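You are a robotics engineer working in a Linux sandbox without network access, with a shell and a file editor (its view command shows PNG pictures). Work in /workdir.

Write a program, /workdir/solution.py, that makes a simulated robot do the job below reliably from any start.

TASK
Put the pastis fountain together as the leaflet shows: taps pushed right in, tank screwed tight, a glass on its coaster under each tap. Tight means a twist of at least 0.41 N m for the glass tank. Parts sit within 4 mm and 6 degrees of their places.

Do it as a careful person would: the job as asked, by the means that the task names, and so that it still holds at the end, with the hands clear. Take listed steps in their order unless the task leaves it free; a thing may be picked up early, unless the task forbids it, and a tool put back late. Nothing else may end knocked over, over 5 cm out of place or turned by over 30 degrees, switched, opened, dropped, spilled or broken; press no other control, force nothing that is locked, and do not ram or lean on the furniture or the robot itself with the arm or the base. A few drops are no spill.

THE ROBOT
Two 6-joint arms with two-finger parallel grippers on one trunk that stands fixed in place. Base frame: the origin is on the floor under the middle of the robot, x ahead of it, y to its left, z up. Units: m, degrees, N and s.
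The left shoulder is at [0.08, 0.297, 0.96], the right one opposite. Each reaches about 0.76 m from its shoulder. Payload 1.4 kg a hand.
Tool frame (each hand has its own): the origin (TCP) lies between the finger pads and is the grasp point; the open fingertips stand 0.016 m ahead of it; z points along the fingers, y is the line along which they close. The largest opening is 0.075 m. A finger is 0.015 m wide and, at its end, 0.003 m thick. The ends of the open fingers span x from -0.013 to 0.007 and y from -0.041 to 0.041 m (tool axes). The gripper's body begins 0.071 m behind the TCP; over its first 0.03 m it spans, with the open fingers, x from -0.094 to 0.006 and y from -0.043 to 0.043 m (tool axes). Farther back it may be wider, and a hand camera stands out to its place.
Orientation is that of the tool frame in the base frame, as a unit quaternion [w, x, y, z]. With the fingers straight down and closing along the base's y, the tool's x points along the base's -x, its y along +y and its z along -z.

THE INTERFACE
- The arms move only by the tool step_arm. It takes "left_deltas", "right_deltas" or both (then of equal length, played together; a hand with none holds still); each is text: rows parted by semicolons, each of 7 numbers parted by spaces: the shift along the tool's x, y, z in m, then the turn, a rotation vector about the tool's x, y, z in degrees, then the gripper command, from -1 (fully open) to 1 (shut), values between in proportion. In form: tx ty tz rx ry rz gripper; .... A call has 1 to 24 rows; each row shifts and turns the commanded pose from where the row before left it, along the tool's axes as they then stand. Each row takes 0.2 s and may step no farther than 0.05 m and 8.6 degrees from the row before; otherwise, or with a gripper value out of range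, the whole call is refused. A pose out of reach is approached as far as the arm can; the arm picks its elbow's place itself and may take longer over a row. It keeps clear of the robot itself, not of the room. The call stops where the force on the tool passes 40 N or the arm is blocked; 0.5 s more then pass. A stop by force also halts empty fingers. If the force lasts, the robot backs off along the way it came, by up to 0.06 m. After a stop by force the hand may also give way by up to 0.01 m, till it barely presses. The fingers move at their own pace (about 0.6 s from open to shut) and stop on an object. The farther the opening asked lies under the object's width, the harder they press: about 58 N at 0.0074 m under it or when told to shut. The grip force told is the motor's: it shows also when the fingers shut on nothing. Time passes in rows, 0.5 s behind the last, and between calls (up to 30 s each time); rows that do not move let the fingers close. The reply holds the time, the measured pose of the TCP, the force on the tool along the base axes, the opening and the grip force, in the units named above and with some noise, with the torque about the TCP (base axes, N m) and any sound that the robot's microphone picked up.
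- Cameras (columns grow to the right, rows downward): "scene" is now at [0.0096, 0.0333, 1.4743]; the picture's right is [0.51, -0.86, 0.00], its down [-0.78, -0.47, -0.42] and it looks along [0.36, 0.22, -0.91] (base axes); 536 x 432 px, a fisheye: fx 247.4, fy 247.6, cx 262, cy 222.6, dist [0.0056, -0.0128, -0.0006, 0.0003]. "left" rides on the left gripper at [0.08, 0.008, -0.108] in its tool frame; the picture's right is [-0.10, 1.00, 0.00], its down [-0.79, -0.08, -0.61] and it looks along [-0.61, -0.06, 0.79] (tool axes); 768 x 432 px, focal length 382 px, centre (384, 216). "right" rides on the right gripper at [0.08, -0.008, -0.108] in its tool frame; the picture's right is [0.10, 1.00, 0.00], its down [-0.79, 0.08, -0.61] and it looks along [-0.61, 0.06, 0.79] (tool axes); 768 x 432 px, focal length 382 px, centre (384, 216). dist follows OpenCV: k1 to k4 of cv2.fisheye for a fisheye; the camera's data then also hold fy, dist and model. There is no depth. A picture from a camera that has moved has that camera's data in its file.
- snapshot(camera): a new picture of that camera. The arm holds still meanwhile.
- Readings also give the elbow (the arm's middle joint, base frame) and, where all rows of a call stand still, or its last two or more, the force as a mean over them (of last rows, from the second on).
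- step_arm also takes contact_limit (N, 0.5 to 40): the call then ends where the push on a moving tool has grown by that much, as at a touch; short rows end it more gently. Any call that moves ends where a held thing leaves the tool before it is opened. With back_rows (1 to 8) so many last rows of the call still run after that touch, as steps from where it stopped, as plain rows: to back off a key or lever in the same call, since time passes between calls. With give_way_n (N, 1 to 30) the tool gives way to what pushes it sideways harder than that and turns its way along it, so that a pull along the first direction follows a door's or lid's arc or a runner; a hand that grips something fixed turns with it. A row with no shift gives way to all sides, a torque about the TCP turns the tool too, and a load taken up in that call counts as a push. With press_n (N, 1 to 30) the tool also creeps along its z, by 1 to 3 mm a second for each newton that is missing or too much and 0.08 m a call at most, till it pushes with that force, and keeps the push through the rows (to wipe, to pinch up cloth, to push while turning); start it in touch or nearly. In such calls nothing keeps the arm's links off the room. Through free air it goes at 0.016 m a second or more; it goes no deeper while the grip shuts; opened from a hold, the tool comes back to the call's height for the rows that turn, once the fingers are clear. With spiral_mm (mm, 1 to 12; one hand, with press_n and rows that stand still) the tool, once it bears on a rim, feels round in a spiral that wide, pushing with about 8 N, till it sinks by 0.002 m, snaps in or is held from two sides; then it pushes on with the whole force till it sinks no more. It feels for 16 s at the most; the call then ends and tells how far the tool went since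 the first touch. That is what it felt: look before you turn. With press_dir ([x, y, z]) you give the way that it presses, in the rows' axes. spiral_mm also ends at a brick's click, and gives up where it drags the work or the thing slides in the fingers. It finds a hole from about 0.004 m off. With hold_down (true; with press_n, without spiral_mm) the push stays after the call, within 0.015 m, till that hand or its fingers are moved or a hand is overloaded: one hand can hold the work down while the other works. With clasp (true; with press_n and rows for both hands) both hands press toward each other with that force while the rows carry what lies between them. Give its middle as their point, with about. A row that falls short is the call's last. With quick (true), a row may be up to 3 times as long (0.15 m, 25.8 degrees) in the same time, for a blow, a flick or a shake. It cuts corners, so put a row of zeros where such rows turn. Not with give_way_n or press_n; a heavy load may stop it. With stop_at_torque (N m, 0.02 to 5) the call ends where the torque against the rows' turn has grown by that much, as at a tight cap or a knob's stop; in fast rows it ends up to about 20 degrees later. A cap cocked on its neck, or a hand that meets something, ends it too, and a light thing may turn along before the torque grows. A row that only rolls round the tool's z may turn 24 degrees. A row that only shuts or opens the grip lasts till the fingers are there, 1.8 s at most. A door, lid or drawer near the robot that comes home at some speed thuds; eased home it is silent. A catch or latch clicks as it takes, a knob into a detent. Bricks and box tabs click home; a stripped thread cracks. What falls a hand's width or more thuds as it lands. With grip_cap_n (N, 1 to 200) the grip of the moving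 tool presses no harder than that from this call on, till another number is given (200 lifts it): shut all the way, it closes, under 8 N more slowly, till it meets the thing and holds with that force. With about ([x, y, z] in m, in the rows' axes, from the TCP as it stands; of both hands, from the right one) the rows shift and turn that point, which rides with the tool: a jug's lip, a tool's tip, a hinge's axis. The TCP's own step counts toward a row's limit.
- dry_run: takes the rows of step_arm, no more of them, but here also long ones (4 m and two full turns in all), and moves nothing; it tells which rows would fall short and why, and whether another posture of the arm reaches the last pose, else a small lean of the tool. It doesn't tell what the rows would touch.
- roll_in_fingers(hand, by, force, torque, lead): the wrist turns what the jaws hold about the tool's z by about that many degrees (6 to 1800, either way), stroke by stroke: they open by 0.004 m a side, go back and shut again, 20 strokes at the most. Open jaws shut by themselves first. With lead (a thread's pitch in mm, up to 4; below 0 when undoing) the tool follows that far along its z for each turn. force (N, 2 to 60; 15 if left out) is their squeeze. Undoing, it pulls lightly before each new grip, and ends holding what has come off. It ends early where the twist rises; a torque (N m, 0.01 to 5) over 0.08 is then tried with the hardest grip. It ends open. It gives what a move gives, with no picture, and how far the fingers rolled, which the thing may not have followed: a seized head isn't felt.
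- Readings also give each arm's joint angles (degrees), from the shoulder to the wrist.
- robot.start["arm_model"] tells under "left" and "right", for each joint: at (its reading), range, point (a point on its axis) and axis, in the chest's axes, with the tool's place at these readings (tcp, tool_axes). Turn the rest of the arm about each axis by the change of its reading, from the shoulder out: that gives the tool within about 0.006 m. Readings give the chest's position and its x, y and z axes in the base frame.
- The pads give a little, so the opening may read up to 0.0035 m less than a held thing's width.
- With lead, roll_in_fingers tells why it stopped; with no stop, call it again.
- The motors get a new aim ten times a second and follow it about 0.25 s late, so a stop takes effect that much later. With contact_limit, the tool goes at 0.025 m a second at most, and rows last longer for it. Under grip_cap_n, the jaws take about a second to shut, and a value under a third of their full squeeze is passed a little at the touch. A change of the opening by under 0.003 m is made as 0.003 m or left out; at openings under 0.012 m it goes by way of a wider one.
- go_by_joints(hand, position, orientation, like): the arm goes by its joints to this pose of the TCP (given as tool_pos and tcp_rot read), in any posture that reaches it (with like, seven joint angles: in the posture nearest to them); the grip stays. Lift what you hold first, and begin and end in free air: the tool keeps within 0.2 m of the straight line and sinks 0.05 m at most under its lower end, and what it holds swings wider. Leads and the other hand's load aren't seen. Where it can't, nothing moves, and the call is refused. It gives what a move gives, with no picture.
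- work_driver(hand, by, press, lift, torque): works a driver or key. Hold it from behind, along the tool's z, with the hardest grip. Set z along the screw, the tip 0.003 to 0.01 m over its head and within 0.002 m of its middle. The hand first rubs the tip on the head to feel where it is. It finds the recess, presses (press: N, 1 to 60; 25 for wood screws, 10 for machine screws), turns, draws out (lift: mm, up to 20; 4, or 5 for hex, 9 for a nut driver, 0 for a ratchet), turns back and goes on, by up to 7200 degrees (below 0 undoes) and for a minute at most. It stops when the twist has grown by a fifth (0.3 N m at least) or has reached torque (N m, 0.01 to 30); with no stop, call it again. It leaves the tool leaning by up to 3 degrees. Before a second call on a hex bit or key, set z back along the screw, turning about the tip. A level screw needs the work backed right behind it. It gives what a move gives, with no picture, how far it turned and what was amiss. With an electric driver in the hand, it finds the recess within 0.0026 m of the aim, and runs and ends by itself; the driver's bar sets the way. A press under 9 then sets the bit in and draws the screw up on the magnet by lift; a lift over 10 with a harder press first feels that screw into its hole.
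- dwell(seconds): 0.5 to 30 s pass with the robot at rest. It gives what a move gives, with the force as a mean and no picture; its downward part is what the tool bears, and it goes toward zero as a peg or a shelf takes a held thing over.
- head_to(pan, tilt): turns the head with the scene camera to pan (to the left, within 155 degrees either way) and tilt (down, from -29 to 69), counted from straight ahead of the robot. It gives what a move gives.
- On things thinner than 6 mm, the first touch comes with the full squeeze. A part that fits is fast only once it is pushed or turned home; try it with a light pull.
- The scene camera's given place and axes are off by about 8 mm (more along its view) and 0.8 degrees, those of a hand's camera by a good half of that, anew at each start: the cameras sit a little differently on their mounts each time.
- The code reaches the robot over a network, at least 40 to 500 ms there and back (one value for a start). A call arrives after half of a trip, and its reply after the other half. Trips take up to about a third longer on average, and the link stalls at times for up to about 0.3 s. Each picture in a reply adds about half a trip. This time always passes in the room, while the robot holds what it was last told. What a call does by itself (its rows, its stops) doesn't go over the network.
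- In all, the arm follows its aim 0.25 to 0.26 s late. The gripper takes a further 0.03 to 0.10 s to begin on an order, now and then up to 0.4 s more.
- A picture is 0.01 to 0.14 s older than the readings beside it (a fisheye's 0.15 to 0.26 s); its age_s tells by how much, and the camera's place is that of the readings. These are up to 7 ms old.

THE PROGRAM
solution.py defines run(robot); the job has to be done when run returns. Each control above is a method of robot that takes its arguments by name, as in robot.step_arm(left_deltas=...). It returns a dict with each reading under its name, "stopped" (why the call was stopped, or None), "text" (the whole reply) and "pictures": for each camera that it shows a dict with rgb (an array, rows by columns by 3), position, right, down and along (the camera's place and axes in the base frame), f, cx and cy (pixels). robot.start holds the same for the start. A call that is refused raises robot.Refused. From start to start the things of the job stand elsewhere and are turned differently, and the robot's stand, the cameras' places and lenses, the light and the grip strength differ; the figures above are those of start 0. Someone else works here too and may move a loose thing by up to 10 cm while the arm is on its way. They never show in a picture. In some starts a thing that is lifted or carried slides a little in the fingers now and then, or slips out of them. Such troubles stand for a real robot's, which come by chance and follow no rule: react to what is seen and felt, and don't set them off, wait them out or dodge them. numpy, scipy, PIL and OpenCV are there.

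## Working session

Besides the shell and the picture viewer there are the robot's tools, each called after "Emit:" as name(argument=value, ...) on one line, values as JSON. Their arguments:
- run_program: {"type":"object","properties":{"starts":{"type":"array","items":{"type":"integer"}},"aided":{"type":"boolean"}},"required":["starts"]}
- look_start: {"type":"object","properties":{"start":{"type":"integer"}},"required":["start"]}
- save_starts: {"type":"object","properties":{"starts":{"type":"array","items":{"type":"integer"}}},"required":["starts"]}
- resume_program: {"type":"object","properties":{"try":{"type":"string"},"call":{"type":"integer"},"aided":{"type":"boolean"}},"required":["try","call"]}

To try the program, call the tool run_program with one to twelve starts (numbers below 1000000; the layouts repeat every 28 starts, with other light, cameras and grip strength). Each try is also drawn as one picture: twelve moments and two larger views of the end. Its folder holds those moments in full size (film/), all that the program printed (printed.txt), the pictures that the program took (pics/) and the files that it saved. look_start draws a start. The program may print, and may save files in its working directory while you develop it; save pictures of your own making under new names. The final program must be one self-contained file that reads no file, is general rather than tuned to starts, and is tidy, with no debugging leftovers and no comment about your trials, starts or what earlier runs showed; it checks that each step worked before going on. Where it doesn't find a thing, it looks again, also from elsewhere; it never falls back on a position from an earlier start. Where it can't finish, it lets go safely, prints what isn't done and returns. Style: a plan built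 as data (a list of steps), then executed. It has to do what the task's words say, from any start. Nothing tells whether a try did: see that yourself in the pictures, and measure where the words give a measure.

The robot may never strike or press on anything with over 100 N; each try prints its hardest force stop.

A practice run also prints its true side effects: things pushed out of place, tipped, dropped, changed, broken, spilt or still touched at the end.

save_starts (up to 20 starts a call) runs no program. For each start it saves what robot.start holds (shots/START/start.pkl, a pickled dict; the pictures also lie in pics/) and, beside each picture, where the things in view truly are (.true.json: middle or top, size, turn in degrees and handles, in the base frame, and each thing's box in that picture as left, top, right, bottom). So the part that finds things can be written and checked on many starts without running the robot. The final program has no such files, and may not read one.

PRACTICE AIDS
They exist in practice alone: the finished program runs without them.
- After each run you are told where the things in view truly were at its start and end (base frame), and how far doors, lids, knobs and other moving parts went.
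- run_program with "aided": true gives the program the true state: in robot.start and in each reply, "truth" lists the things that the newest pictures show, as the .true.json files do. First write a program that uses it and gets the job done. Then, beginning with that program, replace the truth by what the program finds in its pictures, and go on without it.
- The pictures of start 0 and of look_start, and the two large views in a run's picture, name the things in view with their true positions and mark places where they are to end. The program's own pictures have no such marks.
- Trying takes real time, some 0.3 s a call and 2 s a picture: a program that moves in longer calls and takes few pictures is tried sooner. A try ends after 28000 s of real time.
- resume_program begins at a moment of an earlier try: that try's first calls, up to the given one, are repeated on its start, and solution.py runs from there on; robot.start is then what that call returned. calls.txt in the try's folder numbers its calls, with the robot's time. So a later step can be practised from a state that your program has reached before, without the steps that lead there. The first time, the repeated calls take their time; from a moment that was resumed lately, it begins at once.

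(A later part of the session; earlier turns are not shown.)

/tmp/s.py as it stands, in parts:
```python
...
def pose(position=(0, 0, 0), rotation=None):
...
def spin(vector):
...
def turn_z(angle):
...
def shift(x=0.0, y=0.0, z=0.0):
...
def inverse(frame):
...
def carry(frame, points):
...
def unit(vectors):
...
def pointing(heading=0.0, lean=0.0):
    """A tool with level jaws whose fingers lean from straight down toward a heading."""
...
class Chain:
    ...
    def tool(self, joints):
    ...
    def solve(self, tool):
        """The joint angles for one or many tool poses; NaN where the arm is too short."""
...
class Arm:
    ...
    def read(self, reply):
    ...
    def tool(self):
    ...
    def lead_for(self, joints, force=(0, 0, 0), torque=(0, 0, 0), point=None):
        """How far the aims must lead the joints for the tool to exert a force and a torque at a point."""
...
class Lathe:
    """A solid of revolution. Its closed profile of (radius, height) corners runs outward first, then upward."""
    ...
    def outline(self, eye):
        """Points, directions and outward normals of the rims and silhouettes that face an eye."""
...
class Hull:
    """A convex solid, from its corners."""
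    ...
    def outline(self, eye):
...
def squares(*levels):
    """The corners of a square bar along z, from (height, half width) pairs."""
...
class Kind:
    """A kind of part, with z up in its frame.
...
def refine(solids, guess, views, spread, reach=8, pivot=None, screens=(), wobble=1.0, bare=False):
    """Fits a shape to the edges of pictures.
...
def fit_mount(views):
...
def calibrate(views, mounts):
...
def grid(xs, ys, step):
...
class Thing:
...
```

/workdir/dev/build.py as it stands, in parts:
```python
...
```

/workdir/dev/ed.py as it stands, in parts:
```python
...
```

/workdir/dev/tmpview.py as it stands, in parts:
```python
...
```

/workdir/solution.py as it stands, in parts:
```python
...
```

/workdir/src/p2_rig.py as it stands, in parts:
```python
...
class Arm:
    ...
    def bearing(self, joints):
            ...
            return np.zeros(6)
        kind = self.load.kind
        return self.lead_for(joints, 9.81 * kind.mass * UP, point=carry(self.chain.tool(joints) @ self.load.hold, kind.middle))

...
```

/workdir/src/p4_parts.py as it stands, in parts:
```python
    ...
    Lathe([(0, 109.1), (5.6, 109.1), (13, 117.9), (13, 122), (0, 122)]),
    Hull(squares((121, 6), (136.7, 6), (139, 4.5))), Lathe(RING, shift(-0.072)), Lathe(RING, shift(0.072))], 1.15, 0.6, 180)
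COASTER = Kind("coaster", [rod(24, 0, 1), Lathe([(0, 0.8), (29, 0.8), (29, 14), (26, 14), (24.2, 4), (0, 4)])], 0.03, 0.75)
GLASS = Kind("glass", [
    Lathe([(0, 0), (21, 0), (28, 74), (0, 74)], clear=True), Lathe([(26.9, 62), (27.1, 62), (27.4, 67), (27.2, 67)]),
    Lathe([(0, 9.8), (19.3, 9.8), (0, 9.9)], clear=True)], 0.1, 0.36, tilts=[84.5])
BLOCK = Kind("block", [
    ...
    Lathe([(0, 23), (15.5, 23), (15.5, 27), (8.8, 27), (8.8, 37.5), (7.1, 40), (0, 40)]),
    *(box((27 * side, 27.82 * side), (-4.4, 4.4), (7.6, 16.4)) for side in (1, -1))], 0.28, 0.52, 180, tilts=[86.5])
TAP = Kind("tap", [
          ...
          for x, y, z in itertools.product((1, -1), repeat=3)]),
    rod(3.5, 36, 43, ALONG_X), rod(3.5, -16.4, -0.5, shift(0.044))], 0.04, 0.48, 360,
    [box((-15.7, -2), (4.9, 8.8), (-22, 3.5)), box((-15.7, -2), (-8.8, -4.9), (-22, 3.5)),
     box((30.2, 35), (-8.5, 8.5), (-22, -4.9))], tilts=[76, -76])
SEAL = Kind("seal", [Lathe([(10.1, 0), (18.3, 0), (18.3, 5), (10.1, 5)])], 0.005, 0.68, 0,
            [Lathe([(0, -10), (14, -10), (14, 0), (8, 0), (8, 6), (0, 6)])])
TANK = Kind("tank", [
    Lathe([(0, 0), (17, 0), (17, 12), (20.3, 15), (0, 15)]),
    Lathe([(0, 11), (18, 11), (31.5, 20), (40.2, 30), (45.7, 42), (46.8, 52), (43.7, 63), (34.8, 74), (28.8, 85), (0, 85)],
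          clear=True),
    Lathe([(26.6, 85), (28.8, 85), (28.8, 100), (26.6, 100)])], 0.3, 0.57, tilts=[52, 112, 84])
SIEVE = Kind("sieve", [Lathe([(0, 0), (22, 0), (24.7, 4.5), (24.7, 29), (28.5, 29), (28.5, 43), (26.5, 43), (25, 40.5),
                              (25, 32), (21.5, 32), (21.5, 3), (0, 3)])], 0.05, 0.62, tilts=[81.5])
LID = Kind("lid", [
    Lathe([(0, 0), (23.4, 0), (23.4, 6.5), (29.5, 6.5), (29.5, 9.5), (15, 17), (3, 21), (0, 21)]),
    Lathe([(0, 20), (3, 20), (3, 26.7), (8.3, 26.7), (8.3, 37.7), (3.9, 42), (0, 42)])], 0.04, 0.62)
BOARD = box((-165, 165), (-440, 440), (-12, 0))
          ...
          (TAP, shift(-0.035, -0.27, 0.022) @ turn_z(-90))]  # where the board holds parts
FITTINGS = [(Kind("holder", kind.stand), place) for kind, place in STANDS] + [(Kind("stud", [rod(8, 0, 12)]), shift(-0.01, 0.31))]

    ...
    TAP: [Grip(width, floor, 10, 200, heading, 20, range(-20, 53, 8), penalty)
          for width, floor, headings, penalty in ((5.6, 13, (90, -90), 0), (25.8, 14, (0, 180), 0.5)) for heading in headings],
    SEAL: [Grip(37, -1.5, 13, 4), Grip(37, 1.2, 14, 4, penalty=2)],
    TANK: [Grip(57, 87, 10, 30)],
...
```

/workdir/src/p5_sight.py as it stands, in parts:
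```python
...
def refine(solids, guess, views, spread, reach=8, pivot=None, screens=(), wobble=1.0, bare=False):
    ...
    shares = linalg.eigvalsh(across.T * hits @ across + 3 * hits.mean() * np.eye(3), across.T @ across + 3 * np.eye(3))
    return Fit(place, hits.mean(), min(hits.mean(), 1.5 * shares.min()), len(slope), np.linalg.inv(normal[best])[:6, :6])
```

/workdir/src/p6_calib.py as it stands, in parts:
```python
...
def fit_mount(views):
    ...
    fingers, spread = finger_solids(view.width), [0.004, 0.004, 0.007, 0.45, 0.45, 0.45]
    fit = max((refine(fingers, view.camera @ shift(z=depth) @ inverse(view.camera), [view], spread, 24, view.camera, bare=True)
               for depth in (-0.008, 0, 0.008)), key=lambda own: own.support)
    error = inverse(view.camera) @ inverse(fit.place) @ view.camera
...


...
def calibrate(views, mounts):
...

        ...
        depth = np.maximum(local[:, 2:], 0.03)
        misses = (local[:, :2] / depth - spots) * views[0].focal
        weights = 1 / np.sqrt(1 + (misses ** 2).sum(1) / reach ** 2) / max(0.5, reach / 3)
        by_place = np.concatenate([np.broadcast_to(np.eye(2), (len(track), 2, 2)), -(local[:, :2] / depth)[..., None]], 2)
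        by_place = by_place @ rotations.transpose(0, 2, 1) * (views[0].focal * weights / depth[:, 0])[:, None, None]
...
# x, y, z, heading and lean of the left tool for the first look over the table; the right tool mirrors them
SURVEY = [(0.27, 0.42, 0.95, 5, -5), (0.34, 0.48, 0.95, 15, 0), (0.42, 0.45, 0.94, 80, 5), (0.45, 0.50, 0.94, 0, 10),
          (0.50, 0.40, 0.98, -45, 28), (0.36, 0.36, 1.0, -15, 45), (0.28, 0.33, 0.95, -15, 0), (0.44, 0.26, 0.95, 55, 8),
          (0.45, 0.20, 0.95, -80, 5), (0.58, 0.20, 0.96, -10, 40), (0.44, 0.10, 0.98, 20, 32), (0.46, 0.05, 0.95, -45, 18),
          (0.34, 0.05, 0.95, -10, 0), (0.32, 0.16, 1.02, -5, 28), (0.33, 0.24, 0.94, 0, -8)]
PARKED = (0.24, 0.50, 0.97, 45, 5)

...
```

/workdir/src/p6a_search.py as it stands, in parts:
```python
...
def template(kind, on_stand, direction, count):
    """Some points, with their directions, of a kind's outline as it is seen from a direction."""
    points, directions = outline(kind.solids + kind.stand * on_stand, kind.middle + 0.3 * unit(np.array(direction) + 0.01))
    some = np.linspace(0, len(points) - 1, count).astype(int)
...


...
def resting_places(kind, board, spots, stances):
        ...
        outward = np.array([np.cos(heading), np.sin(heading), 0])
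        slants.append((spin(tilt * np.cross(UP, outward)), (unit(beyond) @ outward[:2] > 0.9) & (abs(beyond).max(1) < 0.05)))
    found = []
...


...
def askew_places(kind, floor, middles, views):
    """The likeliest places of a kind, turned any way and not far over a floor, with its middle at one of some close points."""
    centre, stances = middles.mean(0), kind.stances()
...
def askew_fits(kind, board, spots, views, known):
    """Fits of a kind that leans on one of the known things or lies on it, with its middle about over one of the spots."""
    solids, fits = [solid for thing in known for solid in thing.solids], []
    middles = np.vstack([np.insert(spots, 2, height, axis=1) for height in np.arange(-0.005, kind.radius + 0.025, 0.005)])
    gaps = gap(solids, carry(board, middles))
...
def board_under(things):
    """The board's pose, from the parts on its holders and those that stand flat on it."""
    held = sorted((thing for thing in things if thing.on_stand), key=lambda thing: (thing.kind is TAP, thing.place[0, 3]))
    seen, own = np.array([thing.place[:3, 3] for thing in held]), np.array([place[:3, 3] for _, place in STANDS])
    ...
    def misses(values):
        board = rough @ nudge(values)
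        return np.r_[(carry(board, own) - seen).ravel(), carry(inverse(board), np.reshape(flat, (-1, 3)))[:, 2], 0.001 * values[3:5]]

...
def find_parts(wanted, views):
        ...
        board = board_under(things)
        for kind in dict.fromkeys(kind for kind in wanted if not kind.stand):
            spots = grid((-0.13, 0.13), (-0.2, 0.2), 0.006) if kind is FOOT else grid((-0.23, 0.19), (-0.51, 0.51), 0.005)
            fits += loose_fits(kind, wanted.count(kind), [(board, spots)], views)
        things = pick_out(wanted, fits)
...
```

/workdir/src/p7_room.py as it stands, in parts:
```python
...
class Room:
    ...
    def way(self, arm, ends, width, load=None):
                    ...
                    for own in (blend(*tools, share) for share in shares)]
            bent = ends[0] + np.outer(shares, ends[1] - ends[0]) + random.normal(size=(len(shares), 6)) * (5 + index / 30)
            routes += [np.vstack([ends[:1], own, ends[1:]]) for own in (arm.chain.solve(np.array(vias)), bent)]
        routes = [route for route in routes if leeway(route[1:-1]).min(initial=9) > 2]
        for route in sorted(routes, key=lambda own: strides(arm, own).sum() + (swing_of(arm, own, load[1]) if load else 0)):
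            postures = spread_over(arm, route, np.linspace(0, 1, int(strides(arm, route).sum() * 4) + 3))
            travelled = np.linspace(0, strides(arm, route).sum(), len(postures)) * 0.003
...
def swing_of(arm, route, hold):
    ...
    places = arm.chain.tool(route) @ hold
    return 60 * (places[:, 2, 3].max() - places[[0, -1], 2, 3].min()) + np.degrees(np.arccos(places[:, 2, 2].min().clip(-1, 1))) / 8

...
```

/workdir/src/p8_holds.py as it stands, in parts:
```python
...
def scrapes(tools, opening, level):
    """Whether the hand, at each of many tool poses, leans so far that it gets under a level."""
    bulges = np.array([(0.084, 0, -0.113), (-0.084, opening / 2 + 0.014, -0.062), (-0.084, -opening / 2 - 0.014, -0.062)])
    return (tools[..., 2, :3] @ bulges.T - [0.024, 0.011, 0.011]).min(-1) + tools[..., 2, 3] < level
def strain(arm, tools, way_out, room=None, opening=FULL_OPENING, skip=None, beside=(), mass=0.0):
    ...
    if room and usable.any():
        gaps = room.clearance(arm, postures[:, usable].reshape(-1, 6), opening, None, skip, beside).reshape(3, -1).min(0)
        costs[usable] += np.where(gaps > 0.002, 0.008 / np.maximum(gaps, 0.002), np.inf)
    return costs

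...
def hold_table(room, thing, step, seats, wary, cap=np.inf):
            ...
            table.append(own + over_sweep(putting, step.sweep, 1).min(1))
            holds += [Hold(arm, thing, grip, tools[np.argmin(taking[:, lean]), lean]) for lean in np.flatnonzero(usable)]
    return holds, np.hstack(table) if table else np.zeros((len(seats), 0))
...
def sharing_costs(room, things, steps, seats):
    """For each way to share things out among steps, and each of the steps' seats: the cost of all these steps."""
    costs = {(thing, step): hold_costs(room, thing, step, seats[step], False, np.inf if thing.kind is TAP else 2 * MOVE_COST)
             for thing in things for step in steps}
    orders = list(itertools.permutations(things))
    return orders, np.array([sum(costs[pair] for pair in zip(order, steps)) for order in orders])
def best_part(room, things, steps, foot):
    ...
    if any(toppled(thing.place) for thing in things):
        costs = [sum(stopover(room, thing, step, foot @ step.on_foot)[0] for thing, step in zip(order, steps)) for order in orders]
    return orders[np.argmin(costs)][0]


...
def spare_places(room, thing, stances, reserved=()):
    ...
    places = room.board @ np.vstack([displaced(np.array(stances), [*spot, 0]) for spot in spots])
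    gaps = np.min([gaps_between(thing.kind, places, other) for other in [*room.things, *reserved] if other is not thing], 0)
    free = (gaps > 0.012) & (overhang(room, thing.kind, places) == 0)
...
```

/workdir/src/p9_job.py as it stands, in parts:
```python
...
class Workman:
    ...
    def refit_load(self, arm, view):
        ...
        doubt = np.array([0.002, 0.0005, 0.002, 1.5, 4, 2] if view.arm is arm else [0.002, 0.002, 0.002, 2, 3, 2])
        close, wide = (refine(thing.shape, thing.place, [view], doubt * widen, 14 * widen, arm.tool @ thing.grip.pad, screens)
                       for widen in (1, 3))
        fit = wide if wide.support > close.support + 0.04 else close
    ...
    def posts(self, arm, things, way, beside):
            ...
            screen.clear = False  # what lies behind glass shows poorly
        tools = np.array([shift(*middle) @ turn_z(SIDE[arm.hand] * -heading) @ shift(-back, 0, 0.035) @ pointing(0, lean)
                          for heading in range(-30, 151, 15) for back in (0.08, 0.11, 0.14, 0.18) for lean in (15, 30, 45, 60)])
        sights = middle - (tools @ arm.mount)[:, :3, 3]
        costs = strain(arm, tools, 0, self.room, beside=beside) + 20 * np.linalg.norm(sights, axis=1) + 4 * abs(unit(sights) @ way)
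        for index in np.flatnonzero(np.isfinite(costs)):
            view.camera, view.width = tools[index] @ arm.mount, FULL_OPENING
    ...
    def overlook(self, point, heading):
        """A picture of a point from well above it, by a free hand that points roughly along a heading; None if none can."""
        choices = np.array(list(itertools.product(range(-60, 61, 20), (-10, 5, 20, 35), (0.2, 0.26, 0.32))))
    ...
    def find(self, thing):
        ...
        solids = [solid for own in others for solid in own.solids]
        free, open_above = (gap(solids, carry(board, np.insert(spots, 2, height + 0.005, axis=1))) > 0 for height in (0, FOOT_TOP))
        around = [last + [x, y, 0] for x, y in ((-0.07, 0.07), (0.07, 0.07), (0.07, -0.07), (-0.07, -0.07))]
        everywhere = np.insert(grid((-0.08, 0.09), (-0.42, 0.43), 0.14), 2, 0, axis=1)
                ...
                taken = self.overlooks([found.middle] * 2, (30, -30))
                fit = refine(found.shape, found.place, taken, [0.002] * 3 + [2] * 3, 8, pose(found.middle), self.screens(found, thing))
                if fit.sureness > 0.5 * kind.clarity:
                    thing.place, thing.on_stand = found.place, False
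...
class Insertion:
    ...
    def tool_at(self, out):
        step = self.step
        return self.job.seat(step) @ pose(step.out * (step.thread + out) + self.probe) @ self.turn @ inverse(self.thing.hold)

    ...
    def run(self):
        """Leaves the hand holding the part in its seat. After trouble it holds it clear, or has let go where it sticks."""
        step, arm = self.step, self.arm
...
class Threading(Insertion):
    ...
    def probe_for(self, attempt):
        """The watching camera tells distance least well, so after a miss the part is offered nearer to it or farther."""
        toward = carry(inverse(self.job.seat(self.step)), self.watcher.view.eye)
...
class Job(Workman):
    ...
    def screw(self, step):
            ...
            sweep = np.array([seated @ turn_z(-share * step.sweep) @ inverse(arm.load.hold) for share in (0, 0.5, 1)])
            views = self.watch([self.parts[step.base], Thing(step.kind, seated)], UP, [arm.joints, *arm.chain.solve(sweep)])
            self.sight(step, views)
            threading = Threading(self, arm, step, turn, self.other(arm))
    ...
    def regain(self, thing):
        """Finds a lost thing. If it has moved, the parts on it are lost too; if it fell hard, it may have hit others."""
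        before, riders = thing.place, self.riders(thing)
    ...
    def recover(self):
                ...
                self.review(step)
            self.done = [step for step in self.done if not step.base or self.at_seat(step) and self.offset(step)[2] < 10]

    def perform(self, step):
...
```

```bash
cd /workdir; python3 dev/build.py /tmp/before.py; cd dev; cat > e2.py <<'E'
from ed import sub
sub(2,'''        kind = self.load.kind
        return self.lead_for(joints, 9.81 * kind.mass * UP, point=carry(self.chain.tool(joints) @ self.load.hold, kind.middle))''',
'''        middle = carry(self.chain.tool(joints) @ self.load.hold, self.load.kind.middle)
        return self.lead_for(joints, 9.81 * self.load.kind.mass * UP, point=middle)''')
sub(4,'''    Hull(squares((121, 6), (136.7, 6), (139, 4.5))), Lathe(RING, shift(-0.072)), Lathe(RING, shift(0.072))], 1.15, 0.6, 180)''',
'''    Hull(squares((121, 6), (136.7, 6), (139, 4.5))), Lathe(RING, shift(-0.072)), Lathe(RING, shift(0.072)),
], mass=1.15, clarity=0.6, period=180)''')
sub(4,'''COASTER = Kind("coaster", [rod(24, 0, 1), Lathe([(0, 0.8), (29, 0.8), (29, 14), (26, 14), (24.2, 4), (0, 4)])], 0.03, 0.75)''',
'''COASTER = Kind("coaster", [
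    rod(24, 0, 1), Lathe([(0, 0.8), (29, 0.8), (29, 14), (26, 14), (24.2, 4), (0, 4)]),
], mass=0.03, clarity=0.75)''')
sub(4,'''(0, 9.9)], clear=True)], 0.1, 0.36, tilts=[84.5])''','''(0, 9.9)], clear=True),
], mass=0.1, clarity=0.36, tilts=[84.5])''')
sub(4,'''for side in (1, -1))], 0.28, 0.52, 180, tilts=[86.5])''','''for side in (1, -1)),
], mass=0.28, clarity=0.52, period=180, tilts=[86.5])''')
sub(4,'''rod(3.5, -16.4, -0.5, shift(0.044))], 0.04, 0.48, 360,
    [box((-15.7, -2), (4.9, 8.8), (-22, 3.5)), box((-15.7, -2), (-8.8, -4.9), (-22, 3.5)),
     box((30.2, 35), (-8.5, 8.5), (-22, -4.9))], tilts=[76, -76])
SEAL = Kind("seal", [Lathe([(10.1, 0), (18.3, 0), (18.3, 5), (10.1, 5)])], 0.005, 0.68, 0,
            [Lathe([(0, -10), (14, -10), (14, 0), (8, 0), (8, 6), (0, 6)])])''','''rod(3.5, -16.4, -0.5, shift(0.044)),
], mass=0.04, clarity=0.48, period=360, tilts=[76, -76], stand=[
    box((-15.7, -2), (4.9, 8.8), (-22, 3.5)), box((-15.7, -2), (-8.8, -4.9), (-22, 3.5)),
    box((30.2, 35), (-8.5, 8.5), (-22, -4.9))])
SEAL = Kind("seal", [
    Lathe([(10.1, 0), (18.3, 0), (18.3, 5), (10.1, 5)]),
], mass=0.005, clarity=0.68, stand=[Lathe([(0, -10), (14, -10), (14, 0), (8, 0), (8, 6), (0, 6)])])''')
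sub(4,'''(34.8, 74), (28.8, 85), (0, 85)],
          clear=True),
    Lathe([(26.6, 85), (28.8, 85), (28.8, 100), (26.6, 100)])], 0.3, 0.57, tilts=[52, 112, 84])
SIEVE = Kind("sieve", [Lathe([(0, 0), (22, 0), (24.7, 4.5), (24.7, 29), (28.5, 29), (28.5, 43), (26.5, 43), (25, 40.5),
                              (25, 32), (21.5, 32), (21.5, 3), (0, 3)])], 0.05, 0.62, tilts=[81.5])''','''(34.8, 74), (28.8, 85),
           (0, 85)], clear=True),
    Lathe([(26.6, 85), (28.8, 85), (28.8, 100), (26.6, 100)]),
], mass=0.3, clarity=0.57, tilts=[52, 112, 84])
SIEVE = Kind("sieve", [
    Lathe([(0, 0), (22, 0), (24.7, 4.5), (24.7, 29), (28.5, 29), (28.5, 43), (26.5, 43), (25, 40.5), (25, 32),
           (21.5, 32), (21.5, 3), (0, 3)]),
], mass=0.05, clarity=0.62, tilts=[81.5])''')
sub(4,'''(3.9, 42), (0, 42)])], 0.04, 0.62)''','''(3.9, 42), (0, 42)]),
], mass=0.04, clarity=0.62)''')
sub(4,'''FITTINGS = [(Kind("holder", kind.stand), place) for kind, place in STANDS] + [(Kind("stud", [rod(8, 0, 12)]), shift(-0.01, 0.31))]''',
'''FITTINGS = [*((Kind("holder", kind.stand), place) for kind, place in STANDS),
            (Kind("stud", [rod(8, 0, 12)]), shift(-0.01, 0.31))]  # what is fixed to the board''')
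sub(4,'''          for width, floor, headings, penalty in ((5.6, 13, (90, -90), 0), (25.8, 14, (0, 180), 0.5)) for heading in headings],''',
'''          for width, floor, headings, penalty in ((5.6, 13, (90, -90), 0), (25.8, 14, (0, 180), 0.5))
          for heading in headings],''')
sub(5,'''    return Fit(place, hits.mean(), min(hits.mean(), 1.5 * shares.min()), len(slope), np.linalg.inv(normal[best])[:6, :6])''',
'''    sureness = min(hits.mean(), 1.5 * shares.min())
    return Fit(place, hits.mean(), sureness, len(slope), np.linalg.inv(normal[best])[:6, :6])''')
sub(6,'''    fit = max((refine(fingers, view.camera @ shift(z=depth) @ inverse(view.camera), [view], spread, 24, view.camera, bare=True)
               for depth in (-0.008, 0, 0.008)), key=lambda own: own.support)''',
'''    guesses = [view.camera @ shift(z=depth) @ inverse(view.camera) for depth in (-0.008, 0, 0.008)]
    fit = max((refine(fingers, guess, [view], spread, 24, view.camera, bare=True) for guess in guesses),
              key=lambda own: own.support)''')
sub(6,'''        misses = (local[:, :2] / depth - spots) * views[0].focal
''','''        shown = local[:, :2] / depth
        misses = (shown - spots) * views[0].focal
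''')
sub(6,'''-(local[:, :2] / depth)[..., None]], 2)''','''-shown[..., None]], 2)''')
sub(6,'''SURVEY = [(0.27, 0.42, 0.95, 5, -5), (0.34, 0.48, 0.95, 15, 0), (0.42, 0.45, 0.94, 80, 5), (0.45, 0.50, 0.94, 0, 10),
          (0.50, 0.40, 0.98, -45, 28), (0.36, 0.36, 1.0, -15, 45), (0.28, 0.33, 0.95, -15, 0), (0.44, 0.26, 0.95, 55, 8),
          (0.45, 0.20, 0.95, -80, 5), (0.58, 0.20, 0.96, -10, 40), (0.44, 0.10, 0.98, 20, 32), (0.46, 0.05, 0.95, -45, 18),
''','''SURVEY = [(0.27, 0.42, 0.95, 5, -5), (0.34, 0.48, 0.95, 15, 0), (0.42, 0.45, 0.94, 80, 5),
          (0.45, 0.50, 0.94, 0, 10), (0.50, 0.40, 0.98, -45, 28), (0.36, 0.36, 1.0, -15, 45),
          (0.28, 0.33, 0.95, -15, 0), (0.44, 0.26, 0.95, 55, 8), (0.45, 0.20, 0.95, -80, 5),
          (0.58, 0.20, 0.96, -10, 40), (0.44, 0.10, 0.98, 20, 32), (0.46, 0.05, 0.95, -45, 18),
''')
sub('6a','''    points, directions = outline(kind.solids + kind.stand * on_stand, kind.middle + 0.3 * unit(np.array(direction) + 0.01))''',
'''    eye = kind.middle + 0.3 * unit(np.array(direction) + 0.01)
    points, directions = outline(kind.solids + kind.stand * on_stand, eye)''')
sub('6a','''        slants.append((spin(tilt * np.cross(UP, outward)), (unit(beyond) @ outward[:2] > 0.9) & (abs(beyond).max(1) < 0.05)))''',
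'''        on_edge = (unit(beyond) @ outward[:2] > 0.9) & (abs(beyond).max(1) < 0.05)
        slants.append((spin(tilt * np.cross(UP, outward)), on_edge))''')
sub('6a','''"""The likeliest places of a kind, turned any way and not far over a floor, with its middle at one of some close points."""''',
'''"""The likeliest places of a kind, turned any way and not far over a floor, from close points for its middle."""''')
sub('6a','''"""Fits of a kind that leans on one of the known things or lies on it, with its middle about over one of the spots."""''',
'''"""Fits of a kind that leans or lies on one of the known things, with its middle about over one of the spots."""''')
sub('6a','''    middles = np.vstack([np.insert(spots, 2, height, axis=1) for height in np.arange(-0.005, kind.radius + 0.025, 0.005)])''',
'''    heights = np.arange(-0.005, kind.radius + 0.025, 0.005)
    middles = np.vstack([np.insert(spots, 2, height, axis=1) for height in heights])''')
sub('6a','''    held = sorted((thing for thing in things if thing.on_stand), key=lambda thing: (thing.kind is TAP, thing.place[0, 3]))''',
'''    held = sorted((thing for thing in things if thing.on_stand), key=lambda own: (own.kind is TAP, own.place[0, 3]))''')
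sub('6a','''        return np.r_[(carry(board, own) - seen).ravel(), carry(inverse(board), np.reshape(flat, (-1, 3)))[:, 2], 0.001 * values[3:5]]''',
'''        heights = carry(inverse(board), np.reshape(flat, (-1, 3)))[:, 2]
        return np.r_[(carry(board, own) - seen).ravel(), heights, 0.001 * values[3:5]]''')
sub('6a','''        for kind in dict.fromkeys(kind for kind in wanted if not kind.stand):
            spots = grid((-0.13, 0.13), (-0.2, 0.2), 0.006) if kind is FOOT else grid((-0.23, 0.19), (-0.51, 0.51), 0.005)
            fits += loose_fits(kind, wanted.count(kind), [(board, spots)], views)''',
'''        inner, outer = grid((-0.13, 0.13), (-0.2, 0.2), 0.006), grid((-0.23, 0.19), (-0.51, 0.51), 0.005)
        for kind in dict.fromkeys(kind for kind in wanted if not kind.stand):
            fits += loose_fits(kind, wanted.count(kind), [(board, inner if kind is FOOT else outer)], views)''')
sub(7,'''            bent = ends[0] + np.outer(shares, ends[1] - ends[0]) + random.normal(size=(len(shares), 6)) * (5 + index / 30)
''','''            bent = ends[0] + np.outer(shares, ends[1] - ends[0])
            bent += random.normal(size=bent.shape) * (5 + index / 30)
''')
sub(7,'''        for route in sorted(routes, key=lambda own: strides(arm, own).sum() + (swing_of(arm, own, load[1]) if load else 0)):
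''','''        routes.sort(key=lambda own: strides(arm, own).sum() + (swing_of(arm, own, load[1]) if load else 0))
        for route in routes:
''')
sub(7,'''    return 60 * (places[:, 2, 3].max() - places[[0, -1], 2, 3].min()) + np.degrees(np.arccos(places[:, 2, 2].min().clip(-1, 1))) / 8''',
'''    rise = places[:, 2, 3].max() - places[[0, -1], 2, 3].min()
    return 60 * rise + max(map(tilt_of, places)) / 8''')
sub(8,'''    bulges = np.array([(0.084, 0, -0.113), (-0.084, opening / 2 + 0.014, -0.062), (-0.084, -opening / 2 - 0.014, -0.062)])''',
'''    half = opening / 2 + 0.014
    bulges = np.array([(0.084, 0, -0.113), (-0.084, half, -0.062), (-0.084, -half, -0.062)])''')
sub(8,'''        gaps = room.clearance(arm, postures[:, usable].reshape(-1, 6), opening, None, skip, beside).reshape(3, -1).min(0)
''','''        gaps = room.clearance(arm, postures[:, usable].reshape(-1, 6), opening, None, skip, beside)
        gaps = gaps.reshape(3, -1).min(0)
''')
sub(8,'''            holds += [Hold(arm, thing, grip, tools[np.argmin(taking[:, lean]), lean]) for lean in np.flatnonzero(usable)]''',
'''            holds += [Hold(arm, thing, grip, tools[taking[:, lean].argmin(), lean]) for lean in np.flatnonzero(usable)]''')
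sub(8,'''    costs = {(thing, step): hold_costs(room, thing, step, seats[step], False, np.inf if thing.kind is TAP else 2 * MOVE_COST)
             for thing in things for step in steps}
''','''    cap = np.inf if things[0].kind is TAP else 2 * MOVE_COST
    costs = {(thing, step): hold_costs(room, thing, step, seats[step], False, cap)
             for thing in things for step in steps}
''')
sub(8,'''for thing, step in zip(order, steps)) for order in orders]
    return''','''for thing, step in zip(order, steps))
                 for order in orders]
    return''')
sub(8,'''    gaps = np.min([gaps_between(thing.kind, places, other) for other in [*room.things, *reserved] if other is not thing], 0)''',
'''    others = [other for other in (*room.things, *reserved) if other is not thing]
    gaps = np.min([gaps_between(thing.kind, places, other) for other in others], 0)''')
sub(9,'''        close, wide = (refine(thing.shape, thing.place, [view], doubt * widen, 14 * widen, arm.tool @ thing.grip.pad, screens)
''','''        pad = arm.tool @ thing.grip.pad
        close, wide = (refine(thing.shape, thing.place, [view], doubt * widen, 14 * widen, pad, screens)
''')
sub(9,'''        tools = np.array([shift(*middle) @ turn_z(SIDE[arm.hand] * -heading) @ shift(-back, 0, 0.035) @ pointing(0, lean)
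                          for heading in range(-30, 151, 15) for back in (0.08, 0.11, 0.14, 0.18) for lean in (15, 30, 45, 60)])
        sights = middle - (tools @ arm.mount)[:, :3, 3]
        costs = strain(arm, tools, 0, self.room, beside=beside) + 20 * np.linalg.norm(sights, axis=1) + 4 * abs(unit(sights) @ way)
''','''        choices = itertools.product(range(-30, 151, 15), (0.08, 0.11, 0.14, 0.18), (15, 30, 45, 60))
        tools = np.array([pose(middle) @ turn_z(SIDE[arm.hand] * -heading) @ shift(-back, 0, 0.035) @ pointing(0, lean)
                          for heading, back, lean in choices])
        sights = middle - (tools @ arm.mount)[:, :3, 3]
        costs = strain(arm, tools, 0, self.room, beside=beside)
        costs += 20 * np.linalg.norm(sights, axis=1) + 4 * abs(unit(sights) @ way)
''')
sub(9,'''"""A picture of a point from well above it, by a free hand that points roughly along a heading; None if none can."""''',
'''"""A picture of a point from well above, by a free hand that points about along a heading; None if none can."""''')
sub(9,'''        free, open_above = (gap(solids, carry(board, np.insert(spots, 2, height + 0.005, axis=1))) > 0 for height in (0, FOOT_TOP))''',
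'''        free, open_above = (gap(solids, carry(board, np.insert(spots, 2, height + 0.005, axis=1))) > 0
                            for height in (0, FOOT_TOP))''')
sub(9,'''8, pose(found.middle), self.screens(found, thing))''','''8, pose(found.middle),
                             self.screens(found, thing))''')
sub(9,'''        step = self.step
        return self.job.seat(step) @ pose(step.out * (step.thread + out) + self.probe) @ self.turn @ inverse(self.thing.hold)''',
'''        offset = self.step.out * (self.step.thread + out) + self.probe
        return self.job.seat(self.step) @ pose(offset) @ self.turn @ inverse(self.thing.hold)''')
sub(9,'''"""Leaves the hand holding the part in its seat. After trouble it holds it clear, or has let go where it sticks."""''',
'''"""Ends holding the part in its seat; after trouble, holding it clear or having let go where it sticks."""''')
sub(9,'''"""The watching camera tells distance least well, so after a miss the part is offered nearer to it or farther."""''',
'''"""The watching camera tells distance least well, so after a miss the part is offered nearer or farther."""''')
sub(9,'''            views = self.watch([self.parts[step.base], Thing(step.kind, seated)], UP, [arm.joints, *arm.chain.solve(sweep)])
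            self.sight(step, views)''','''            postures = [arm.joints, *arm.chain.solve(sweep)]
            self.sight(step, self.watch([self.parts[step.base], Thing(step.kind, seated)], UP, postures))''')
sub(9,'''"""Finds a lost thing. If it has moved, the parts on it are lost too; if it fell hard, it may have hit others."""''',
'''"""Finds a lost thing. If it moved, the parts on it are lost too; if it fell hard, it may have hit others."""''')
sub(9,'''            self.done = [step for step in self.done if not step.base or self.at_seat(step) and self.offset(step)[2] < 10]''',
'''            self.done = [step for step in self.done
                         if not step.base or (self.at_seat(step) and self.offset(step)[2] < 10)]''')
E
python3 e2.py; cd ..; grep -n '.\{121,\}' src/*.py; python3 dev/build.py /tmp/after.py; cat dev/fake.py | head -30
```

```text
/tmp/before.py 2380 lines; longest 135
/tmp/after.py 2415 lines; longest 120
"""Kinematic dry run of the planner on the 28 layouts."""
from plan28 import *
t0=time.time()
class FakeRig(Rig):
    def __init__(s,start): s.arms={h:Arm(h,start) for h in HANDS};s.rows=0
    def send(s,arm,aims,**o): s.rows+=len(aims)
    def put(s,arm,q):
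        arm.joints=np.array(q);arm.aim=arm.told.tool(arm.joints)
        if arm.load: arm.load.place=arm.tool@arm.load.hold
    def follow(s,arm,postures,push=None):
        if leeway(np.array(postures)).min()<0: s.notes.append('LIMIT')
        s.rows+=len(postures);s.put(arm,postures[-1])
        if arm.load and len(postures)>6 and push is None: s.top=max(s.top,(arm.chain.tool(np.array(postures))@arm.load.hold)[:,2,3].max())
    def settle(s,arm,goal,*a,**k): s.put(arm,arm.chain.solve(goal))
    def press(s,*a,**k): pass
    def fingers(s,arm,opening,force=200): arm.opening=opening;arm.width=opening or s.want
    def picture(s,arm): v=arm.view=copy.copy(arm.view);v.camera=arm.tool@arm.mount;v.width=arm.width;return v
class Fake(Job):
    def __init__(s,n,jitter=0):
        st=pickle.load(open(f'/workdir/shots/{n%28}/start.pkl','rb'));s.rig=FakeRig(st);s.plan=leaflet();s.room=Room(s.rig.arms);s.parts={};s.done=[];s.lost=[];s.setbacks=collections.Counter();s.out=[];s.rig.notes=[];s.rig.top=0
        for h,a in s.rig.arms.items(): s.rig.put(a,a.chain.solve(mirrored(h,*PARKED)));a.view=View(a,st['pictures'][h])
        L,B=layout(n%28);s.room.board=B;s.room.things=[Thing(k,p,bool(k.stand)) for k,p in L]+[Thing(k,B@p) for k,p in FITTINGS]
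        for k,p in ((BLOCK,shift(-.1,.27)),(SIEVE,shift(0,-.39)),(LID,shift(-.12,-.39)),(TANK,shift(.0,.4)),(SEAL,shift(-.115,.36,.01))):
            if not any(t.kind is k for t in s.room.things): s.room.things.append(Thing(k,B@p,bool(k.stand)))
        if sum(t.kind is GLASS for t in s.room.things)<2: s.room.things.append(Thing(GLASS,B@shift(0.0,.21)))
        for t in s.room.things:
            if t.kind.mass and not t.on_stand: t.place[2,3]=.742
        s.first=[(t.kind,t.place) for t in s.room.things]
    def survey(s,*a): pass
    def refit(s,*a,**k): pass
```

```bash
cd /workdir/dev; sed -n 30,60p fake.py; cat t41.py | head -20; cat > lint.py <<'E'
import ast,builtins,sys,re
src=open(sys.argv[1]).read();t=ast.parse(src)
defs=set()
for n in ast.walk(t):
    if isinstance(n,(ast.FunctionDef,ast.ClassDef)): defs.add(n.name)
    elif isinstance(n,ast.Name) and isinstance(n.ctx,ast.Store): defs.add(n.id)
    elif isinstance(n,ast.Attribute) and isinstance(n.ctx,ast.Store): defs.add(n.attr)
    elif isinstance(n,ast.arg): defs.add(n.arg)
    elif isinstance(n,ast.alias): defs.add(n.asname or n.name)
    elif isinstance(n,ast.ExceptHandler) and n.name: defs.add(n.name)
used={n.id for n in ast.walk(t) if isinstance(n,ast.Name) and isinstance(n.ctx,ast.Load)}
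attrs={n.attr for n in ast.walk(t) if isinstance(n,ast.Attribute) and isinstance(n.ctx,ast.Load)}
print('undefined',used-defs-set(dir(builtins)));print('unused',defs-used-attrs)
for f in ast.walk(t):
    if isinstance(f,ast.FunctionDef):
        st={n.id for n in ast.walk(f) if isinstance(n,ast.Name) and isinstance(n.ctx,ast.Store)}|{a.arg for a in f.args.args}
        ld={n.id for n in ast.walk(f) if isinstance(n,ast.Name) and isinstance(n.ctx,ast.Load)}
        if st-ld-{'_','self'}: print(f.name,st-ld-{'_','self'})
E
python3 lint.py /tmp/after.py
```

```text
    def refit(s,*a,**k): pass
    def shove(s,*a,**k): pass
    def refit_load(s,*a,**k): return True
    def check(s,step,v): s.parts[step].place=s.seat(step)
    def take(s,hold,w):
        s.rig.want=hold.grip.width;s.out.append('%s%s%d'%(hold.thing.kind.name[:2],hold.arm.hand[0].upper(),round(np.degrees(np.arctan2(-hold.tool[2,0],-hold.tool[2,2]))))+('' if hold.grip is GRIPS[hold.thing.kind][0] else "/%d"%(GRIPS[hold.thing.kind]+SIDE_GRIPS[TAP]).index(hold.grip)));super().take(hold,w)
    def tighten(s,arm,step,grip): t=arm.unload();t.place=s.seat(step);return True
    def watch(s,*a):
        V=super().watch(*a);s.out.append('w'+V[0].arm.hand[0]+'/'.join('%.0f'%(1000*np.linalg.norm(v.eye-a[0][0].middle)) for v in V));return V
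    def perform(s,step):
        s.step=step;step.action(s,step);s.done.append(step)
        if step.kind is FOOT: p=s.parts[step].place;s.out.append('(%.2f %.2f %d top%.0f oh%.0f %.0fs)'%(p[0,3],p[1,3],yaw_of(p),(s.rig.top-.742)*1000*(s.rig.top>0),1000*overhang(s.room,FOOT,p[None])[0],time.time()-t0))
if __name__=='__main__':
    for n in eval(sys.argv[1]):
        j=Fake(n);t0=time.time()
        try:
            for st in j.plan: j.perform(st)
            j.leave();r=''
        except Trouble as e: r='FAIL %s: %s'%(j.step.name,e)
        print(n,'%.0fs'%(time.time()-t0),j.rig.rows,' '.join(j.out),set(j.rig.notes) or '',r,'mem %.0f'%(__import__('resource').getrusage(0).ru_maxrss/1e3),flush=True)
from x1 import *
_src=open('/workdir/dev/env.py').read();exec(_src[_src.index('def truth'):])
def one(f):
    V,T,_=undump(f);t0=time.time();ALL=[]
    for v in V: v.__dict__.pop('ignored',None)
    old=sol.pick_out
    def po(w,fits,*a):
        ALL[:]=fits;return old(w,fits,*a)
    sol.pick_out=po
    try: B,things=find_parts([s.kind for s in leaflet()],V)
    except Trouble as e: print(e)
    sol.pick_out=old
    o={}
    for k,_,fit in sorted(ALL,key=lambda x:-x[2].support):
        m=carry(fit.place,k.middle);d=[(np.linalg.norm(c-m),i) for n,L in T.items() if NAMES[n] is k for i,c in enumerate(L)]
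        d,i=min(d) if d else (9,0)
        key_=(k.name,'T%d'%i if d<.008 else 'near' if d<.03 else 'F')
        if key_[1]!='near': o.setdefault(key_,'%.2f/%.2f'%(fit.support/k.clarity,fit.sureness/k.clarity))
    print(f.split('/')[-2][-3:],'%.0fs'%(time.time()-t0),' '.join('%s%s:%s'%(k[0][:3],k[1],v) for k,v in sorted(o.items())),flush=True)
for run in sys.argv[1:]: one(glob.glob('/workdir/runs/*_start%s/survey.pkl'%run)[-1])
undefined set()
unused {'_'}
```

```bash
cd /workdir/dev; sed -i 's/^    def tighten(s,arm,step,grip).*$//' fake.py; cat > t46.py <<'E'
from x1 import *
_src=open('/workdir/dev/env.py').read();exec(_src[_src.index('def truth'):])
V,T,_=undump(glob.glob('/workdir/runs/039_start250/survey.pkl')[-1])
t0=time.time()
calibrate(V, {hand: fit_mount([view for view in V if view.arm.hand == hand]) for hand in HANDS})
B,things=find_parts([s.kind for s in leaflet()],V)
print(time.time()-t0,[(t.kind.name,round(1000*min(np.linalg.norm(c-t.middle) for n,L in T.items() if NAMES[n] is t.kind for c in L))) for t in things])
E
(timeout 300 python3 t46.py > o1.txt 2>&1 &); timeout 300 python3 fake.py "[3,11]" 2>&1 | tail -8; sleep 15; cat o1.txt
```

```text
    '''        middle = carry(self.chain.tool(joints) @ self.load.hold, self.load.kind.middle)
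    ^^^^^^^^^^^^^^^^^^^^^^^^^^^^^^^^^^^^^^^^^^^^^^^^^^^^^^^^^^^^^^^^^^^^^^^^^^^^^^^^^^^^^^^^^^
            return self.lead_for(joints, 9.81 * self.load.kind.mass * UP, point=middle)''')
            ^^^^^^^^^^^^^^^^^^^^^^^^^^^^^^^^^^^^^^^^^^^^^^^^^^^^^^^^^^^^^^^^^^^^^^^^^^^^^^^
  File "/workdir/dev/ed.py", line 3, in sub
    p=glob.glob(f'/workdir/src/p{p}_*.py')[0];s=open(p).read();assert s.count(a)==1,(p,a,s.count(a));open(p,'w').write(s.replace(a,b))
                                                                      ^^^^^^^^^^^^^
AssertionError: ('/workdir/src/p2_rig.py', '        kind = self.load.kind\n        return self.lead_for(joints, 9.81 * kind.mass * UP, point=carry(self.chain.tool(joints) @ self.load.hold, kind.middle))', 0)
```

```bash
cd /workdir/dev; cat o1.txt; grep -n "import.*\be[12]\b\|from e[12] " *.py | head; head -12 plan28.py; cat x1.py | head -30; ls __pycache__
```

```text
jl.py:1:from e2 import *
plan28.py:1:from e2 import *
t12.py:1:from e2 import *
t13.py:1:from e2 import *
t14.py:1:from e2 import *
t15.py:1:from e2 import *
vw.py:1:from e2 import *
from e2 import *
def paint(things,board,extra=(),S=430):
    im=np.full((int(.42*S),int(.95*S),3),255,np.uint8);P=lambda p:np.c_[(board[1,3]+.475-p[:,1])*S,(board[0,3]+.19-p[:,0])*S].astype(np.int32)
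    cv2.polylines(im,[cv2.convexHull(P(carry(board,BOARD.corners)))],1,(0,150,200))
    col={FOOT:(90,90,90),COASTER:(200,60,0),GLASS:(200,200,0),BLOCK:(0,0,0),TAP:(0,0,220),SEAL:(0,0,120),TANK:(0,160,0),SIEVE:(160,0,160),LID:(0,120,255)}
    for k,pl in things: cv2.fillConvexPoly(im,cv2.convexHull(P(carry(pl,k.points))),col.get(k,(180,180,180)))
    for k,pl in extra: cv2.polylines(im,[cv2.convexHull(P(carry(pl,k.points)))],1,(0,0,255))
    for y in(.3,0,-.3): cv2.circle(im,tuple(P(np.array([[.4,y]]))[0].tolist()),2,(0,0,0),-1)
    return im
def layout(s):
    T=[t for t in truth(s) if t['name'] in NAMES];L=[(NAMES[t['name']],from_truth(t)) for t in T];B=[p for k,p in L if k is BOARD]
    tp=np.mean([p[:3,3] for k,p in L if k is TAP],0);se=[p[:3,3] for k,p in L if k is SEAL]
from harness import *
globals().update({k:v for k,v in sol.__dict__.items() if not k.startswith('__')})
NAMES={'fountain foot':FOOT,'blue coaster':COASTER,'pastis glass':GLASS,'tap block':BLOCK,'little tap':TAP,'rubber seal':SEAL,'ice sieve':SIEVE,'fountain lid':LID,'glass tank':TANK,'yellow parts board':BOARD}
WANTED=[FOOT,COASTER,COASTER,GLASS,GLASS,BLOCK,TAP,TAP,SEAL,TANK,SIEVE,LID]
def from_truth(t):
    k=NAMES[t['name']]
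    if k is BOARD: return shift(*t['centre'][:2],.742)@turn_z(t['yaw']+90)
    return shift(*t['centre'])@turn_z(t['yaw'])@shift(*-k.middle)
def setup(r):
    st=restore(r)
    if st: return st
    rig=Rig(r);views=[];T={}
    rig.line(rig.arms['right'],mirrored('right',*PARKED),.03)
    for h,a in rig.arms.items():
        for s in SURVEY:
            rig.line(a,mirrored(h,*s),.03);views.append(rig.picture(a));views[-1].index=r.n
            for t in [t for t in r.truth or [] if t['name'] in NAMES]: T[(t['name'],tuple(t['centre']))]=t
        rig.line(a,mirrored(h,*PARKED),.03)
    places=calibrate(views,{h:fit_mount([v for v in views if v.arm.hand==h]) for h in HANDS})
    dump((views,list(T.values()),places),'survey.pkl')
    room=Room(rig.arms)
    for t in T.values():
        k=NAMES[t['name']];th=Thing(k,from_truth(t),bool(k.stand));U=sorted([v for v in views if v.sees(np.array([t['centre']]))[0]],key=lambda v:np.linalg.norm(v.eye-t['centre']))[:8]
        f=refine(th.shape,th.place,U if k is not BOARD else views[::2],[.004]*3+[1+t['tilt']/2]*2+[1],14 if t['tilt'] else 10,wobble=.5);print(k.name,len(U),'%.2f'%f.support,(f.place-th.place)[:3,3]*1000,'tilt %.1f'%tilt_of(f.place));th.place=f.place
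        if k is BOARD: room.board=th
        else: room.things.append(th)
    checkpoint(r,(rig,room),'survey');return rig,room
def helpers(rig,room):
    def go(a,M,skip=()):
        s=rig.follow(a,room.way(a,a.chain.solve(M),skip))
devlog.cpython-313.pyc
harness.cpython-313.pyc
lib0.cpython-313.pyc
live.cpython-313.pyc
x1.cpython-313.pyc
x2.cpython-313.pyc
```

```bash
cd /workdir/dev; mkdir -p edits; mv e1.py e2.py edits/; cat > e2.py <<'E'
from x1 import *
import cv2
_src=open('/workdir/dev/env.py').read();exec(_src[_src.index('def truth'):])
E
timeout 400 python3 fake.py "[3,11]" 2>&1 | tail -8; cat o1.txt; cd ..; python3 dev/build.py /tmp/a2.py; cmp /tmp/a2.py /tmp/after.py
```

```text
  File "/workdir/dev/fake.py", line 22, in __init__
    L,B=layout(n%28);s.room.board=B;s.room.things=[Thing(k,p,bool(k.stand)) for k,p in L]+[Thing(k,B@p) for k,p in FITTINGS]
        ~~~~~~^^^^^^
  File "/workdir/dev/plan28.py", line 11, in layout
    T=[t for t in truth(s) if t['name'] in NAMES];L=[(NAMES[t['name']],from_truth(t)) for t in T];B=[p for k,p in L if k is BOARD]
                  ~~~~~^^^
  File "<string>", line 4, in truth
NameError: name 'json' is not defined. Did you forget to import 'json'?
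/tmp/a2.py 2415 lines; longest 120
```

```bash
cd /workdir/dev; sed -i 's/^import cv2/import cv2,json/' e2.py; timeout 400 python3 fake.py "[3,11]" 2>&1 | tail -8; cat o1.txt
```

```text
3 63s 1021 foL18 (0.42 0.02 -89 top31 oh0 46s) coR30 coL30 glR30 glL30 blL20 taR20 taR28/2 wr219 seL20 taL30 wr213/213  FAIL tank: the tank does not go into its seat mem 415
11 43s 1025 foL25 (0.52 0.10 40 top31 oh0 25s) coL20 coL30 glL30 glR30 blL30 taL44/2 wl214 taR36/3 wl220 seL30 taL38 wr213/213  FAIL tank: the tank does not go into its seat mem 415
46.889636754989624 [('foot', 3), ('glass', 3), ('block', 6), ('seal', 5), ('coaster', 5), ('lid', 3), ('tank', 2), ('coaster', 5), ('glass', 4), ('sieve', 4), ('tap', 5), ('tap', 4)]
```

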